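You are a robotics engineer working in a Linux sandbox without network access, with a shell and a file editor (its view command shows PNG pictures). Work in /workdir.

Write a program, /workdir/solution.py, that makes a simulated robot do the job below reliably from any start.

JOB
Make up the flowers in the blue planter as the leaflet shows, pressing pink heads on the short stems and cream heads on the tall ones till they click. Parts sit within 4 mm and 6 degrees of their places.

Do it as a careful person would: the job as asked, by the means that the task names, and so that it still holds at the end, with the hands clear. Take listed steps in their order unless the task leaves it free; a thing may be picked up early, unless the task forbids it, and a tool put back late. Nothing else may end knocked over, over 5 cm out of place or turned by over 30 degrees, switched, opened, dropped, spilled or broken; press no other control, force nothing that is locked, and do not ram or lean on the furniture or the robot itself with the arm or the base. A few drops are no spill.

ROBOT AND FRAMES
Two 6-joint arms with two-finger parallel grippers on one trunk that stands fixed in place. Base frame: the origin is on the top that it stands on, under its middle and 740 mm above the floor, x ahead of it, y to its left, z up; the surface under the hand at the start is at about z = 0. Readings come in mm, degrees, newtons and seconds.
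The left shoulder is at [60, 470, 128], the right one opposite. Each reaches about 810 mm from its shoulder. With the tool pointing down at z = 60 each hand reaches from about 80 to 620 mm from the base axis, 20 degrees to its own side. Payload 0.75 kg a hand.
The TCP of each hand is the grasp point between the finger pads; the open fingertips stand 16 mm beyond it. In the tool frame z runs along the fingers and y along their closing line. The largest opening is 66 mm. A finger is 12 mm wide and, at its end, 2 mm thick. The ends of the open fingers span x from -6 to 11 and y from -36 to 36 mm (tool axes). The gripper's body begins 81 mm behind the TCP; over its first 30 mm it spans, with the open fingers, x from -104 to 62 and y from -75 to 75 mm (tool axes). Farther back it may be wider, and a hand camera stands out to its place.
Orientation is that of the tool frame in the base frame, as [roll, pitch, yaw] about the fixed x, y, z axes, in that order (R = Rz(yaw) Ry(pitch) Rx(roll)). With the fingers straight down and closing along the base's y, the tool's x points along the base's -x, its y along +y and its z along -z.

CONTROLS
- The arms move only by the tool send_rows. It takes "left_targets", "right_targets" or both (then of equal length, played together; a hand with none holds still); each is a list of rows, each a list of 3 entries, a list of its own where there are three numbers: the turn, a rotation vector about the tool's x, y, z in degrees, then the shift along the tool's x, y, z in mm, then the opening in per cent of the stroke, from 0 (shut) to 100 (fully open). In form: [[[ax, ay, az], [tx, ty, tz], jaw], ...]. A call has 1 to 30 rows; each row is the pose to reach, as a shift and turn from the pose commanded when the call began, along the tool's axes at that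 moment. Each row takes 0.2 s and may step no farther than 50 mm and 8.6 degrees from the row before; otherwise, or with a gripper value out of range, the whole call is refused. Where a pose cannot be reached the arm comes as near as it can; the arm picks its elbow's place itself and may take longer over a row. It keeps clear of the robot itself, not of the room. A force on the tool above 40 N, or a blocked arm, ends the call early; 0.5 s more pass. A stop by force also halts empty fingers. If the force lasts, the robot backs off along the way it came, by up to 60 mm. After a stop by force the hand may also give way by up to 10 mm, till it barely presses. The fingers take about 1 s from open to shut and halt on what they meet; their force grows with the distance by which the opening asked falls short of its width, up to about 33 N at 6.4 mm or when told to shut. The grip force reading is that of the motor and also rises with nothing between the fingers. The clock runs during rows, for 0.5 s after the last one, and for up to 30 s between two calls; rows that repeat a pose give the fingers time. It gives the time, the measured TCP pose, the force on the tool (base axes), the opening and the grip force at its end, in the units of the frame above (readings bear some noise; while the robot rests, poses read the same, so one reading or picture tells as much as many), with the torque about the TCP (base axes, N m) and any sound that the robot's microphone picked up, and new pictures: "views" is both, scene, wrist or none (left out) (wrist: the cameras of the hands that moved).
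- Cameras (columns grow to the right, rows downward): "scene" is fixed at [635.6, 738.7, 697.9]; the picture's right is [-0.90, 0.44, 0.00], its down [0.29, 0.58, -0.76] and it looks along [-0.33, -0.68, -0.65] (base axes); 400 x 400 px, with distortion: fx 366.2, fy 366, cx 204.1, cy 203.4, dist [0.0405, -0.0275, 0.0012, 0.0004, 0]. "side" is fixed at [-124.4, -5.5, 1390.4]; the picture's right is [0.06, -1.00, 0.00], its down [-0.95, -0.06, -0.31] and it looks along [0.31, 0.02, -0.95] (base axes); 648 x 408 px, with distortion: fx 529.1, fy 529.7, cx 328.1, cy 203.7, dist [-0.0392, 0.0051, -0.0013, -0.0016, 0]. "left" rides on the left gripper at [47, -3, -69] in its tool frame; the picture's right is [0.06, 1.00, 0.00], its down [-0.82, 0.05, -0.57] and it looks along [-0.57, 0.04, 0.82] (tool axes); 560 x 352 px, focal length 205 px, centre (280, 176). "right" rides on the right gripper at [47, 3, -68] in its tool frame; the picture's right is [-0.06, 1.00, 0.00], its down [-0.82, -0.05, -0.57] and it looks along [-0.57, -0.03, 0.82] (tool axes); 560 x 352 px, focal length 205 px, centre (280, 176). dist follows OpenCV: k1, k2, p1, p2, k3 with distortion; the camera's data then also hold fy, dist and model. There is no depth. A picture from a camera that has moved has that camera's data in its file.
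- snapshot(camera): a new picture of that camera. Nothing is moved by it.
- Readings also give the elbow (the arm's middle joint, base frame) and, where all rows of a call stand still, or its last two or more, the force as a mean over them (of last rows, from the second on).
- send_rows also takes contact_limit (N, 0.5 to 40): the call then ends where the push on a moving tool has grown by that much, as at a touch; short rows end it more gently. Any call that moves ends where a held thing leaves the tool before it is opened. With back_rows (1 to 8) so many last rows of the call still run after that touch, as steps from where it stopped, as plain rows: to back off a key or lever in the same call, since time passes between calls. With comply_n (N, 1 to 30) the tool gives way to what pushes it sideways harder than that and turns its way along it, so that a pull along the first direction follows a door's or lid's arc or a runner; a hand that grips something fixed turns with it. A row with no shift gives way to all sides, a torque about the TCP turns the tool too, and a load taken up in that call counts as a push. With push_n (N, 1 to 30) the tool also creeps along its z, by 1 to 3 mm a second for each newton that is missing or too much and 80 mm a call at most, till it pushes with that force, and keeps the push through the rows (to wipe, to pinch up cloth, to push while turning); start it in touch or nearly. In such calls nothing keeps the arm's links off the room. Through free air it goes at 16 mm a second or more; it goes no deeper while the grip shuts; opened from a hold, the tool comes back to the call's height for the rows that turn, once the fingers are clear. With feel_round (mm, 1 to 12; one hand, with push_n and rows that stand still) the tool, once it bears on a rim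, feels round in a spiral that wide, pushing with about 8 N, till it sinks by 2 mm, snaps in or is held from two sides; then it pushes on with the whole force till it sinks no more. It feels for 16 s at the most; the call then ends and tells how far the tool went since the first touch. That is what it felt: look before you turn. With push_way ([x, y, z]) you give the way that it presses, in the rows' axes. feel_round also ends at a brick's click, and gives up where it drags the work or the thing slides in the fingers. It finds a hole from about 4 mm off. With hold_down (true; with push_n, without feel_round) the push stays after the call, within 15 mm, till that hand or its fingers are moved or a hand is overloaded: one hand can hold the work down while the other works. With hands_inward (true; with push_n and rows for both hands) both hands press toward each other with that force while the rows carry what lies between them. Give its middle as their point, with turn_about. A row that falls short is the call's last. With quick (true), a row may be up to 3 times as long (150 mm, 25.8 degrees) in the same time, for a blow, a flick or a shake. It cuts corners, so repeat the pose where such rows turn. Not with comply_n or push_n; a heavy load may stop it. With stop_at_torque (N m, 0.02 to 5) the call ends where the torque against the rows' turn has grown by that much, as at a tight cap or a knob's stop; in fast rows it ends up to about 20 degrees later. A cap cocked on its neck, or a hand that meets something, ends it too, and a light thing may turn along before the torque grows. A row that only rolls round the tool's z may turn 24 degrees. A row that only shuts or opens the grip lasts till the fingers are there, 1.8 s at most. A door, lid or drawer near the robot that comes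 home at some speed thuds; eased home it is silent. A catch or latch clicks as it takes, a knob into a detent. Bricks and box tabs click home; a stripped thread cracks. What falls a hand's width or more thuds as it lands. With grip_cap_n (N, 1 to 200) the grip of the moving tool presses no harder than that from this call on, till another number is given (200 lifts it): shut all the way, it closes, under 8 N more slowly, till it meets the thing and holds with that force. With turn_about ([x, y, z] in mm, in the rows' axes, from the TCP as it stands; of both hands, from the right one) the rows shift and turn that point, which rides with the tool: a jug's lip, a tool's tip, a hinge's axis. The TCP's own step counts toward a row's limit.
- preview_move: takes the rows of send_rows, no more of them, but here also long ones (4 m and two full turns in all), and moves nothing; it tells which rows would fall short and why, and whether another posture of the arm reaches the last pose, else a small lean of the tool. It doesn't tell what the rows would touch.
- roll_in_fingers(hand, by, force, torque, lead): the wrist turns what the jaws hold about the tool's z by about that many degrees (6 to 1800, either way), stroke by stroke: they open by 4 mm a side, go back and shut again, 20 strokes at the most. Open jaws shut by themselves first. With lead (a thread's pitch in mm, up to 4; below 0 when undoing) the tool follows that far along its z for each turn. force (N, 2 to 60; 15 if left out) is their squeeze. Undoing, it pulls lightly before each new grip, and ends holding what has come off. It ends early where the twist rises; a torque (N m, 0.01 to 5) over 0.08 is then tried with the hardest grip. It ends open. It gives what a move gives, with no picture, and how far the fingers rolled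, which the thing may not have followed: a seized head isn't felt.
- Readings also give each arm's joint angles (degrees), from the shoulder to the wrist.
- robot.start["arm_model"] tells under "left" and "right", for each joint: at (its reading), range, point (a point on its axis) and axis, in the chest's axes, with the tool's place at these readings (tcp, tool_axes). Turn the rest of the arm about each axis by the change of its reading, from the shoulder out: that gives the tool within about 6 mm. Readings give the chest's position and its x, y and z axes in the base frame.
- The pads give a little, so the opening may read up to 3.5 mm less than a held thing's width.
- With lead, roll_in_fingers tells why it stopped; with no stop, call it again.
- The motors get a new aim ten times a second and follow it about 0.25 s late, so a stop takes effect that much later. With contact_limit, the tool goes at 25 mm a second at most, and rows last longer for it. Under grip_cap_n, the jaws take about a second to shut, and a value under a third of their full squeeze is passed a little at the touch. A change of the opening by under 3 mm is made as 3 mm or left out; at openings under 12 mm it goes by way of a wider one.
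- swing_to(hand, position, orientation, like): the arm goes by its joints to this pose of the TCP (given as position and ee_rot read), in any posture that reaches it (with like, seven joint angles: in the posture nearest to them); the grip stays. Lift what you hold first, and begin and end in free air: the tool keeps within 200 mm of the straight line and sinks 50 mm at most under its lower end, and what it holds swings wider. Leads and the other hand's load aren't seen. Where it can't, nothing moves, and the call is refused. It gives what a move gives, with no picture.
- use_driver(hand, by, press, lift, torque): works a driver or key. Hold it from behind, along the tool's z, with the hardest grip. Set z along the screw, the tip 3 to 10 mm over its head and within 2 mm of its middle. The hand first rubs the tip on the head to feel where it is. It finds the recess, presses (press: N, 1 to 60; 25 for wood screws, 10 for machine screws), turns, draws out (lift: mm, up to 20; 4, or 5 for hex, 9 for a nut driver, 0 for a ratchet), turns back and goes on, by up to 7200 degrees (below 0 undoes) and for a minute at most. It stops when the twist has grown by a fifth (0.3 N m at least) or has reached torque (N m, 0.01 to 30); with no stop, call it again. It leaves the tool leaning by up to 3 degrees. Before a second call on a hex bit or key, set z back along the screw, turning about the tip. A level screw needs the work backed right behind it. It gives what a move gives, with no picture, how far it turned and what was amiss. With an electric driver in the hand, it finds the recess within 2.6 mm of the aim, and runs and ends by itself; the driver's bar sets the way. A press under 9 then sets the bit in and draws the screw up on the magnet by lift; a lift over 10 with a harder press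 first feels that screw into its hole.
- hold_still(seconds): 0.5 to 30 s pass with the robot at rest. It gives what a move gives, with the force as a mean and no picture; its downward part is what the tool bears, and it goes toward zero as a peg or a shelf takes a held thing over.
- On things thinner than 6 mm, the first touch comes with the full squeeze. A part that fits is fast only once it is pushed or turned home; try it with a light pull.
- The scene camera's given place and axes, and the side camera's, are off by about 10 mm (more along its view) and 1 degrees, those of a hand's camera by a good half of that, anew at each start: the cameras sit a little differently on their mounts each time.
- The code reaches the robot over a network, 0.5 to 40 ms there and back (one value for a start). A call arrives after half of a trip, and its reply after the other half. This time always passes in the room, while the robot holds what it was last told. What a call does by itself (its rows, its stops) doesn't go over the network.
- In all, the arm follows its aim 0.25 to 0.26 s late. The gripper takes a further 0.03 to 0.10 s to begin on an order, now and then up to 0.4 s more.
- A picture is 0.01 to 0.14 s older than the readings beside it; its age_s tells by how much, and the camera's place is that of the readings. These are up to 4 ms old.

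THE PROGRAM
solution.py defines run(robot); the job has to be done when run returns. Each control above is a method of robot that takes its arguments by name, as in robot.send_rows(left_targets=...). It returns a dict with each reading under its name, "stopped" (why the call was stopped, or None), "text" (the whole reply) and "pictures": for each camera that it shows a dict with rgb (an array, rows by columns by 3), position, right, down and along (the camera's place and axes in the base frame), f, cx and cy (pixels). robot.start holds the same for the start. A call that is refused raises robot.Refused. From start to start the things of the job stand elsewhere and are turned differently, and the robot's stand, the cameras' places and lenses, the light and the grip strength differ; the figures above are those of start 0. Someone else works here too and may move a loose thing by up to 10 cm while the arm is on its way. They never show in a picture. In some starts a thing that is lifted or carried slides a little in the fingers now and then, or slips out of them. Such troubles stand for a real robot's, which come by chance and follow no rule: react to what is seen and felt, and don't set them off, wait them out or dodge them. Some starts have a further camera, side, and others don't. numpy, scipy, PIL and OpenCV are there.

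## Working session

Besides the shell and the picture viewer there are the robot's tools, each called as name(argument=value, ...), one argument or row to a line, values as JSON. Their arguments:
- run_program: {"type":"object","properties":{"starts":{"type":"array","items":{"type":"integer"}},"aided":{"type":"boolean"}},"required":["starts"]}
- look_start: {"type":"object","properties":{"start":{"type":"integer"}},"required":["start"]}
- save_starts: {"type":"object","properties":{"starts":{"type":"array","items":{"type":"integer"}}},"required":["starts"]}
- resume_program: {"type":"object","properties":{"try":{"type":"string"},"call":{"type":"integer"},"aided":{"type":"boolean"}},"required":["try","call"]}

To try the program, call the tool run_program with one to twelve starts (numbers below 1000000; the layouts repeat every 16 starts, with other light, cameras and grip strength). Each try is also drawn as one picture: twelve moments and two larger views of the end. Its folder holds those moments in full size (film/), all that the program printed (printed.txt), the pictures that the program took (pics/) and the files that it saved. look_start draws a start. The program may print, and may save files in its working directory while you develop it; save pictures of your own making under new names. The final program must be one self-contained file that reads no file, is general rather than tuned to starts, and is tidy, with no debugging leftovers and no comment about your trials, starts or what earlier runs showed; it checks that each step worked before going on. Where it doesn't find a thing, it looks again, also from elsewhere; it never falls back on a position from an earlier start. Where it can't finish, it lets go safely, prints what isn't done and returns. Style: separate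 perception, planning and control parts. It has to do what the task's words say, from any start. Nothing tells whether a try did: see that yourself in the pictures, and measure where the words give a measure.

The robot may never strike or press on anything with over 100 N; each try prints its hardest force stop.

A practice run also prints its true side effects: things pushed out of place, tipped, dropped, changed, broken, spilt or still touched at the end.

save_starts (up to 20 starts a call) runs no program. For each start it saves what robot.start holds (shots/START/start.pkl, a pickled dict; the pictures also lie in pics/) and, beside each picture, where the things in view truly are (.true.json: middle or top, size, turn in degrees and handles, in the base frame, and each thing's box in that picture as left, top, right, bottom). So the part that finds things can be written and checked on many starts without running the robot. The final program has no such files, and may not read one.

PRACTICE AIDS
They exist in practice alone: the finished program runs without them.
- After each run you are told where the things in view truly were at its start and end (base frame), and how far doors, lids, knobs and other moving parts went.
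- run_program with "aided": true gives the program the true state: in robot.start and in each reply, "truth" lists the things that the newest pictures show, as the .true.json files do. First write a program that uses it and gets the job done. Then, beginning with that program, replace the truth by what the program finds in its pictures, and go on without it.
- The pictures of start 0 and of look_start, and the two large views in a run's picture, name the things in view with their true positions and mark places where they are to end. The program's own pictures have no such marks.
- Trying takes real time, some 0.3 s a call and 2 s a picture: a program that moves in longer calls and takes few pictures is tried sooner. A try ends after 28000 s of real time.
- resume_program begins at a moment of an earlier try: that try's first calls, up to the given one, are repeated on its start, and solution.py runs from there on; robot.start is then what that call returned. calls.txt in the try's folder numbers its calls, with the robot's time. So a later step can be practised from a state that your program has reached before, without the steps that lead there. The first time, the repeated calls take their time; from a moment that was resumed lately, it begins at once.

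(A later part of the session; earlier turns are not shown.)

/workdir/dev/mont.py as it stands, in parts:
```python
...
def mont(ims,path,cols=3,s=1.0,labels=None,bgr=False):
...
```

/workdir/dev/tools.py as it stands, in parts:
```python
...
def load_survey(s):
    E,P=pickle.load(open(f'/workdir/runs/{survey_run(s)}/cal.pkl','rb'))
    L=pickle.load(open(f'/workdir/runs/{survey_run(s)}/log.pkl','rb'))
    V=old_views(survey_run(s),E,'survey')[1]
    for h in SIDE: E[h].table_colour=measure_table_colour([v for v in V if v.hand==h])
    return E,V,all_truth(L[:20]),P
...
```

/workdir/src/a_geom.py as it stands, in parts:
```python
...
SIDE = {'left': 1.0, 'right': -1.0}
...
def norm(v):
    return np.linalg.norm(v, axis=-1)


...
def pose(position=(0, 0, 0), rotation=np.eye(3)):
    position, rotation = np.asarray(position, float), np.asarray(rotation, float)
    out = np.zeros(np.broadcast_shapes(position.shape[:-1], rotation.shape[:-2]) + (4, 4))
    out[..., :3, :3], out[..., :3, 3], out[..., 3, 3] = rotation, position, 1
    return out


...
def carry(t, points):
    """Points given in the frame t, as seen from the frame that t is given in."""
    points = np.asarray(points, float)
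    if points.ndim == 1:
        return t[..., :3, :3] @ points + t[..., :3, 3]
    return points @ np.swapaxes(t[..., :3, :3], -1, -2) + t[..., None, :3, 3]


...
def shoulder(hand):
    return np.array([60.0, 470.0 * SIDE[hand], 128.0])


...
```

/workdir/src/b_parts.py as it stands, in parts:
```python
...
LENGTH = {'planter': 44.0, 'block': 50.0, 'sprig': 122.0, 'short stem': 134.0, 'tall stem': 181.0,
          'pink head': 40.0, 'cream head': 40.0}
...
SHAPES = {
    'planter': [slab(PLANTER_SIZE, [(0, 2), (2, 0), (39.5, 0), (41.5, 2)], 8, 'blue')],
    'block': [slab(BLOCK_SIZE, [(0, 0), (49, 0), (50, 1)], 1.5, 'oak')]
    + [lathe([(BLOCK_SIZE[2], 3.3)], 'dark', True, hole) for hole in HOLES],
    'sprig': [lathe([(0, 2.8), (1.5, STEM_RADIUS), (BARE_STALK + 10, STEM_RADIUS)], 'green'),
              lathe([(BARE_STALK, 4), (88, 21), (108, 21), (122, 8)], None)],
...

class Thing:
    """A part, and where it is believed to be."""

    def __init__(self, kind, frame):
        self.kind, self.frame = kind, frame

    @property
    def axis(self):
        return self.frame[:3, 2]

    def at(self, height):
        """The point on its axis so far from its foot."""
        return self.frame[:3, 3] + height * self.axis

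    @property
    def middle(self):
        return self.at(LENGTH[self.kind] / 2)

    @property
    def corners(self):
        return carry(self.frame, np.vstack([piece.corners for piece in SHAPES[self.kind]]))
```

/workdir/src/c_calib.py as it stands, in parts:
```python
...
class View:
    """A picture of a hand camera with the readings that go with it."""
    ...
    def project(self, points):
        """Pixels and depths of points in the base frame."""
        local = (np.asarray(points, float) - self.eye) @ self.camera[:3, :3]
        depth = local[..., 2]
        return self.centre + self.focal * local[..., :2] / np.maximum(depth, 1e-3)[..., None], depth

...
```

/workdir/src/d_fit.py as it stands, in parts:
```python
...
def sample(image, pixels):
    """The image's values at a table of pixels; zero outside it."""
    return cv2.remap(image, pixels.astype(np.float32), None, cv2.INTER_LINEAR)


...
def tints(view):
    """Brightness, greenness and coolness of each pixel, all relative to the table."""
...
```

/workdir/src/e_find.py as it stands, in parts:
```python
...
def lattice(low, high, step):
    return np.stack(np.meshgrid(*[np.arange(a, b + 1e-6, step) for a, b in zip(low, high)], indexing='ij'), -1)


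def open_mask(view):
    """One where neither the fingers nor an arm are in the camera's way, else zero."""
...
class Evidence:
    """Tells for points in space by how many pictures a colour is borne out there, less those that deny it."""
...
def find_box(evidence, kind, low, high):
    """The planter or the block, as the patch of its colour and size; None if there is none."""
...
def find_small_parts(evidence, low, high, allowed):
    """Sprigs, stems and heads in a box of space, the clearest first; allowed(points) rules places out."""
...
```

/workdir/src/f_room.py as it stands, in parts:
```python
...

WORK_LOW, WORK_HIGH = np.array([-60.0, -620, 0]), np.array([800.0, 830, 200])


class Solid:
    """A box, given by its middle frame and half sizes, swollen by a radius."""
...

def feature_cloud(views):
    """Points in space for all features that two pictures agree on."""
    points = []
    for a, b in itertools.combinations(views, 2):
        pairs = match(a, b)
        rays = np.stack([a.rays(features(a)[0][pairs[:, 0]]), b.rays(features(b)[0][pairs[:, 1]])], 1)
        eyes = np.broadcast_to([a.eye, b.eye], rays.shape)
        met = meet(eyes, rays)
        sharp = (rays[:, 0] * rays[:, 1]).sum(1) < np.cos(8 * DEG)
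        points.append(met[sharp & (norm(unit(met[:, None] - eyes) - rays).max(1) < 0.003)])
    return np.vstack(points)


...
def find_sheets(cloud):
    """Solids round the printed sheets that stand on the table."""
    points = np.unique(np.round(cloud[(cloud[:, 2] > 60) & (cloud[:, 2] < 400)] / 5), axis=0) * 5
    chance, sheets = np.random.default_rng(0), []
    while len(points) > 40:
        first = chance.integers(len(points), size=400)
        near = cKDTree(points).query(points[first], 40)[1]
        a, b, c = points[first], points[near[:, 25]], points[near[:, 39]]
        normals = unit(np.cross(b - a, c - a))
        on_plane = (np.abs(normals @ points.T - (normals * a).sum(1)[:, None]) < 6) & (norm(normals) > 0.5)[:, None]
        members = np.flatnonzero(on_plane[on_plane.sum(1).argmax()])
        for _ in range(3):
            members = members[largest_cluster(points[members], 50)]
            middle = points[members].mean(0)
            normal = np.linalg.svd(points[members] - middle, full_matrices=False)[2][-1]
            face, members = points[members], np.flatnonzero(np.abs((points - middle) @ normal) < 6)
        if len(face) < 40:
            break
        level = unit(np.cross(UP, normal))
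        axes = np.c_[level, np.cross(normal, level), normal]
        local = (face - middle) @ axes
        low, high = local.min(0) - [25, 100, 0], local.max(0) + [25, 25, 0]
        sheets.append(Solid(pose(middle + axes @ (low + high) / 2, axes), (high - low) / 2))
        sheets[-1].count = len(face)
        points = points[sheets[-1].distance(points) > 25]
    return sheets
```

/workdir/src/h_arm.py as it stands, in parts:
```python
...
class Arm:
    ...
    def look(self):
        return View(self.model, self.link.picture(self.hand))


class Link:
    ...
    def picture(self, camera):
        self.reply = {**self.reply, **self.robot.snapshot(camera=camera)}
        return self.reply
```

View /workdir/v/a.png

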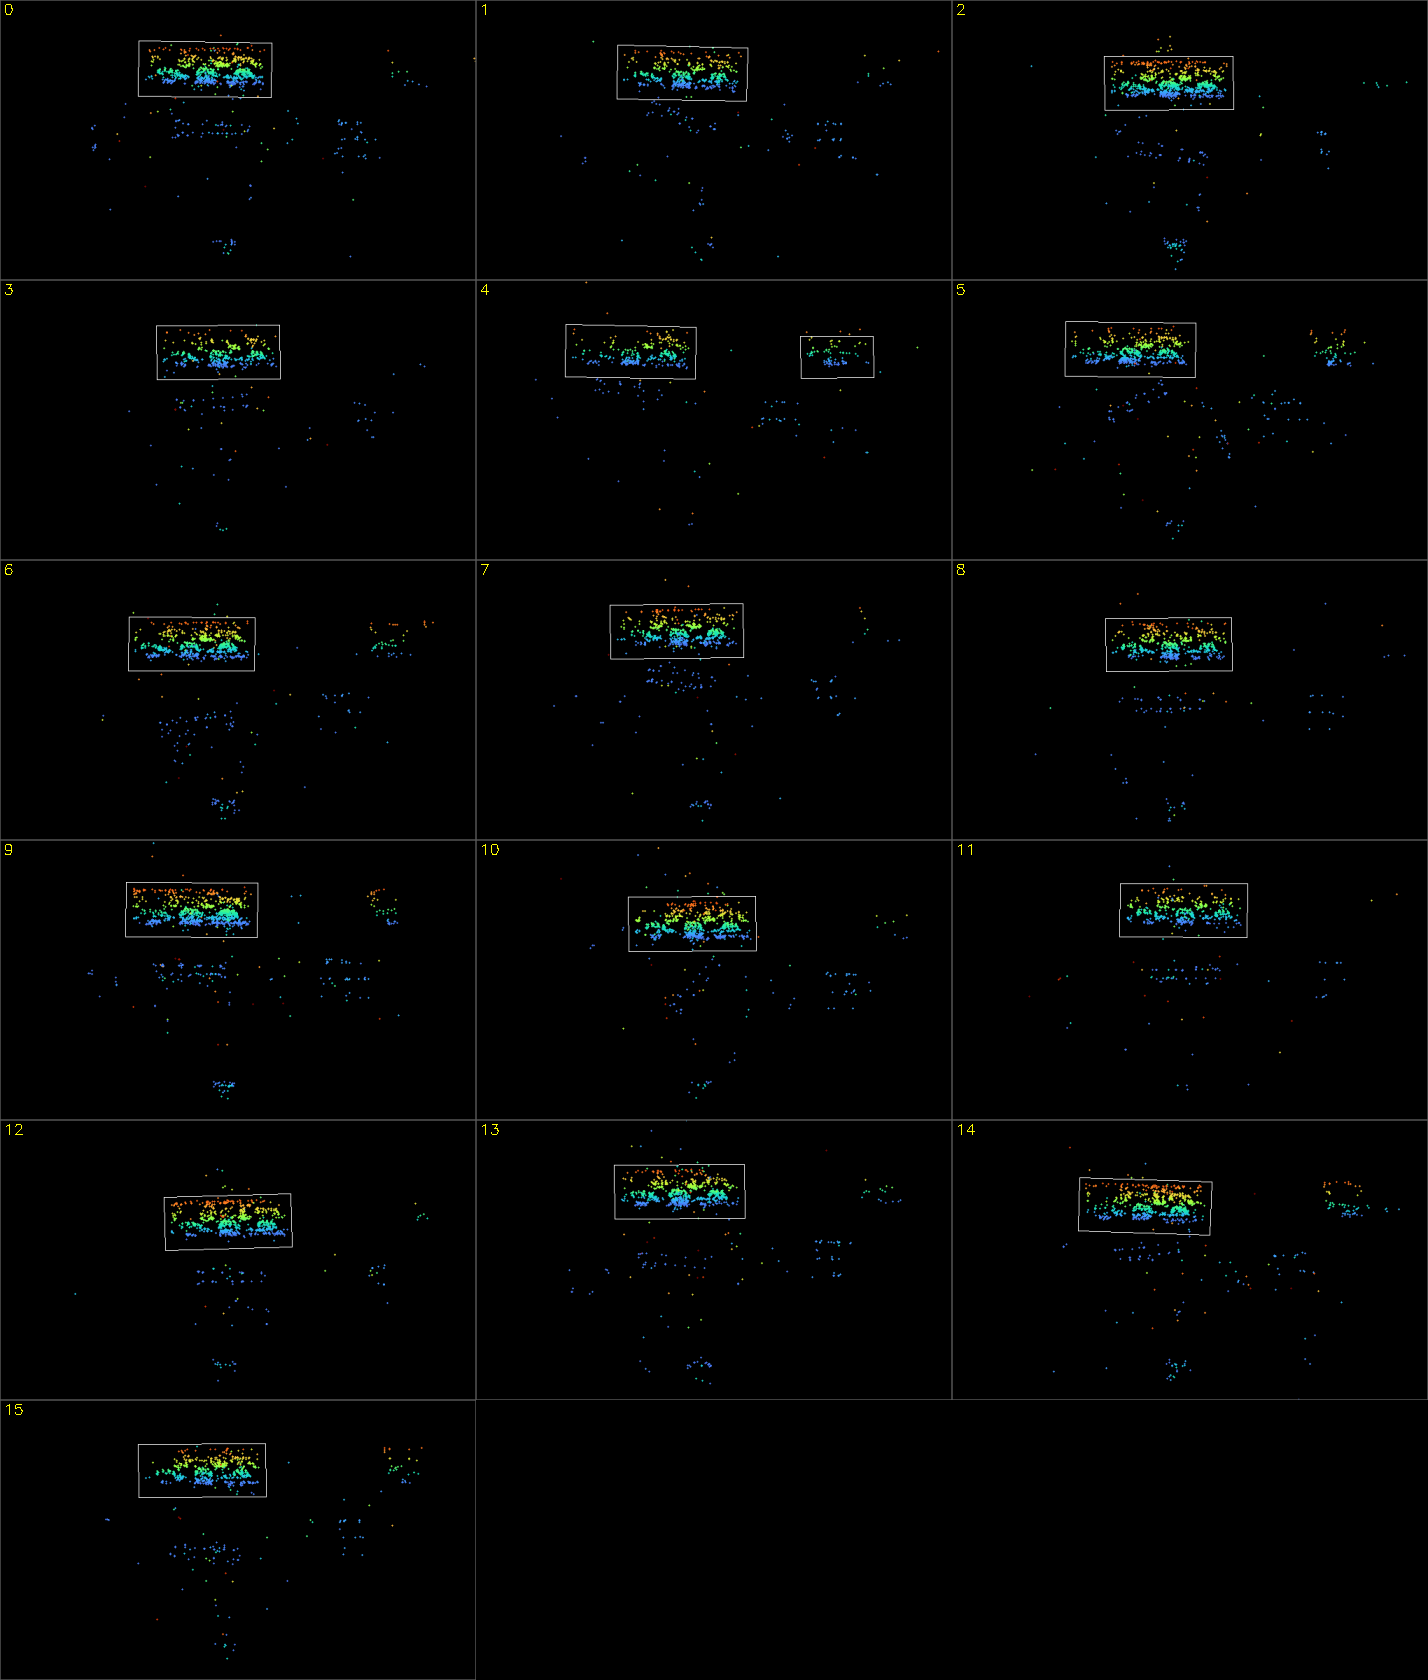

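```bash
cd /workdir && df -h /workdir | tail -1 && python - <<'EOF'
import re
s=open('src/f_room.py').read()
s=s.replace("        sheets[-1].count = len(face)\n","")
s=s.replace('''WORK_LOW, WORK_HIGH = np.array([-60.0, -620, 0]), np.array([800.0, 830, 200])
''','''WORK_LOW, WORK_HIGH = np.array([-60.0, -600, 0]), np.array([800.0, 830, 200])
CELL = 5.0
PLAN = lattice([-300, -950, 0], [950, 950, 0], CELL)[:, :, 0]
CLUTTER_HEIGHT, SAFE_HEIGHT = 35.0, 270.0
''')
s=s.replace('''def feature_cloud(views):''','''class Footprint:
    """All that lies over some cells of the plan, up to a height."""

    def __init__(self, cells, height):
        self.apart = CELL * (ndimage.distance_transform_edt(~cells) - ndimage.distance_transform_edt(cells) + cells - 0.5)
        self.low, self.high = np.full(3, -np.inf), np.array([np.inf, np.inf, height])

    def distance(self, points):
        cell = np.clip((points[:, :2] - PLAN[0, 0, :2]) / CELL + 0.5, 0, np.array(self.apart.shape) - 1).astype(int)
        out = np.c_[self.apart[cell[:, 0], cell[:, 1]], points[:, 2] - self.high[2]]
        return norm(np.maximum(out, 0)) + np.minimum(out.max(-1), 0)


def bulk(thing):
    """Solids that fill a part."""
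    return [Solid(thing.frame @ pose(middle), half, radius) for middle, half, radius in BULK[thing.kind]]


def cells_round(points, margin):
    """The cells of the plan within a margin of the points' convex hull."""
    mask = np.ones(PLAN.shape[:2], np.uint8)
    corners = np.round((points[:, :2] - PLAN[0, 0, :2]) / CELL).astype(np.int32)
    cv2.fillConvexPoly(mask, cv2.convexHull(np.ascontiguousarray(corners[:, ::-1])), 0)
    return cv2.distanceTransform(mask, cv2.DIST_L2, 5) * CELL <= margin


def bare_table(views):
    """The cells of the plan that look like the table in most pictures."""
    seen = []
    for view in views:
        pixels = view.project(PLAN)[0]
        tint = sample(cv2.GaussianBlur(np.dstack(tints(view)), (0, 0), 1), pixels) / np.float32([0.2, 0.045, 0.09])
        seen.append(np.where(sample(open_mask(view), pixels)[..., None] > 0, tint, np.inf).astype(np.float16))
        view.cache.pop('tints')
    seen = np.sort(seen, 0)
    count = np.isfinite(seen).sum(0, keepdims=True)
    usual = np.nan_to_num(np.take_along_axis(seen, count // 2 * (count > 1), 0)[0].astype(float), posinf=99)
    x, y = (PLAN[..., 0] - 300) / 500, PLAN[..., 1] / 850
    terms = np.stack([x ** i * y ** j for i in range(4) for j in range(4 - i)], -1)
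    core = np.hypot(x, y) < 0.6
    bare = core & (norm(usual) < 1.3)
    for _ in range(6):
        shading = terms @ np.linalg.lstsq(terms[bare], usual[bare], rcond=None)[0]
        labels = ndimage.label(ndimage.binary_opening(norm(usual - shading) < 1, np.ones((3, 3))))[0]
        bare = np.isin(labels, labels[core & (labels > 0)])
    return bare


def feature_cloud(views):''')
s+='''

class Room:
    """The parts, and everything else that the arms have to keep clear of."""

    TRUNK = [Solid(pose([0, 0, 700]), [0, 0, 700], 35), Solid(pose([0, 0, 50]), [0, 0, 50], 48)] + [
        Solid(pose(shoulder(hand) * [1, 1, 0]), [78, 78, 8], 14) for hand in SIDE]

    def __init__(self, views):
        self.things, self.clutter, self.unknown = [], None, None
        self.sheets = find_sheets(feature_cloud(views))
        self.covered = ndimage.binary_opening(~bare_table(views), np.ones((7, 7)))

    def may_hold_part(self, points):
        return np.all([sheet.distance(points) > 10 for sheet in self.sheets] + [norm(points[:, :2]) > 50], 0)

    def mark_out(self):
        """Tells the parts from the clutter, and the work area round them from the unknown beyond it."""
        for thing in self.things:
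            if 'stem' not in thing.kind or thing.axis[2] < 0.9:
                self.covered &= ~cells_round(thing.corners, 15)
        self.covered = ndimage.binary_opening(self.covered, np.ones((6, 6)))
        corners = np.vstack([thing.corners for thing in self.things] + [[shoulder(hand) for hand in SIDE]])
        known = cells_round(corners, 190) & (PLAN[..., 0] < max(corners[:, 0].max() + 35, 620)) | (PLAN[..., 0] < 300)
        self.clutter, self.unknown = Footprint(self.covered, CLUTTER_HEIGHT), Footprint(~known, SAFE_HEIGHT)

    def solids(self, skip=()):
        """Everything but the table and the clutter."""
        return (self.TRUNK + self.sheets + [self.unknown]
                + [solid for thing in self.things if thing not in skip for solid in bulk(thing)])

    def of_kind(self, kind):
        return [thing for thing in self.things if thing.kind == kind]
'''
open('src/f_room.py','w').write(s)
s=open('src/b_parts.py').read()
s=s.replace('''

class Thing:''','''
# Swollen boxes (middle, half sizes, radius) that fill each part.
BULK = {
    'planter': [((0, 0, 4), (133, 34, 1), 3)] + [((0, y, 22), (133, 1, 19), 3) for y in (-33, 33)]
    + [((x, 0, 22), (1, 34, 19), 3) for x in (-132, 132)],
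    'block': [((0, 0, 25), (124, 25, 21), 4)],
    'sprig': [((0, 0, 40), (0, 0, 36.5), 3.5), ((0, 0, 84), (0, 0, 0), 14), ((0, 0, 100), (0, 0, 0), 23)],
    **{kind: [((0, 0, LENGTH[kind] / 2), (0, 0, LENGTH[kind] / 2 - 3.5), 3.5)] for kind in ('short stem', 'tall stem')},
    **{kind: [((0, 0, 7), (0, 0, 0), 7), ((0, 0, 23), (0, 0, 0), 20)] for kind in ('pink head', 'cream head')},
}


class Thing:''')
open('src/b_parts.py','w').write(s)
s=open('src/h_arm.py').read()
s=s.replace("View(self.model, self.link.picture(self.hand))","View(self.link.models, self.hand, self.link.picture(self.hand))")
open('src/h_arm.py','w').write(s)
EOF
cat > dev/t28.py <<'EOF'
from tools import *
import e_find
ims=[]
for s in map(int,sys.argv[1:]):
    E,V,T,P=load_survey(s); t=time.process_time()
    R=Room(V); t1=time.process_time(); ev=Evidence(V)
    R.things=[b for k in('planter','block') if (b:=find_box(ev,k,WORK_LOW,WORK_HIGH))]+find_small_parts(ev,WORK_LOW,WORK_HIGH,R.may_hold_part); c0=R.covered.copy(); R.mark_out()
    print(s,round(t1-t,1),round(time.process_time()-t1,1),[len(R.of_kind(k)) for k in SHAPES])
    pickle.dump((E,R,T),open(f'/workdir/dev/rooms/room{s}.pkl','wb'))
    im=np.zeros(PLAN.shape,np.uint8); im[c0]=50; im[R.covered]=120; im[R.unknown.apart<0]+=np.uint8([0,0,80]); f=lambda p:((p[...,:2]-PLAN[0,0,:2])/CELL)[...,::-1].astype(np.int32)
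    for a in R.sheets: cv2.polylines(im,[cv2.convexHull(f(carry(a.frame,a.half*np.array(list(itertools.product((-1,1),repeat=3))))))],True,(255,255,255))
    for a in R.things: cv2.polylines(im,[cv2.convexHull(f(a.corners))],True,{'pink head':(255,80,160),'cream head':(255,255,120),'planter':(80,140,255),'block':(220,150,60)}.get(a.kind,(0,255,0)))
    ims.append(im[::-1,::-1][20:215,15:345])
mont(ims,'/workdir/v/a.png',4,1,sys.argv[1:])
EOF
mkdir -p dev/rooms; cd dev && OMP_NUM_THREADS=1 python t28.py 0 1 2 3 4 5 6 7 8 9 10 11 12 13 14 15
```

```text
/dev/vda        252G  2.8G   79G   4% /
0 6.8 11.2 [1, 1, 4, 3, 4, 3, 4]
1 5.2 12.0 [1, 1, 4, 3, 4, 3, 4]
2 7.2 11.6 [1, 1, 4, 3, 4, 3, 4]
3 5.4 11.2 [1, 1, 4, 3, 4, 3, 4]
4 5.5 11.6 [1, 1, 4, 3, 4, 3, 4]
5 6.9 10.8 [1, 1, 4, 3, 4, 3, 4]
6 7.1 11.9 [1, 1, 4, 3, 4, 3, 4]
7 5.6 11.3 [1, 1, 4, 3, 4, 3, 4]
8 5.0 11.4 [1, 1, 4, 3, 4, 3, 4]
9 7.4 11.4 [1, 1, 4, 3, 4, 3, 4]
10 6.2 10.4 [1, 1, 4, 3, 4, 3, 4]
11 4.5 9.8 [1, 1, 4, 3, 4, 3, 4]
12 5.5 9.4 [1, 1, 4, 3, 4, 3, 4]
13 7.0 10.8 [1, 1, 4, 3, 4, 3, 4]
14 6.7 9.7 [1, 1, 4, 3, 4, 3, 4]
15 5.0 10.2 [1, 1, 4, 3, 4, 3, 5]
```

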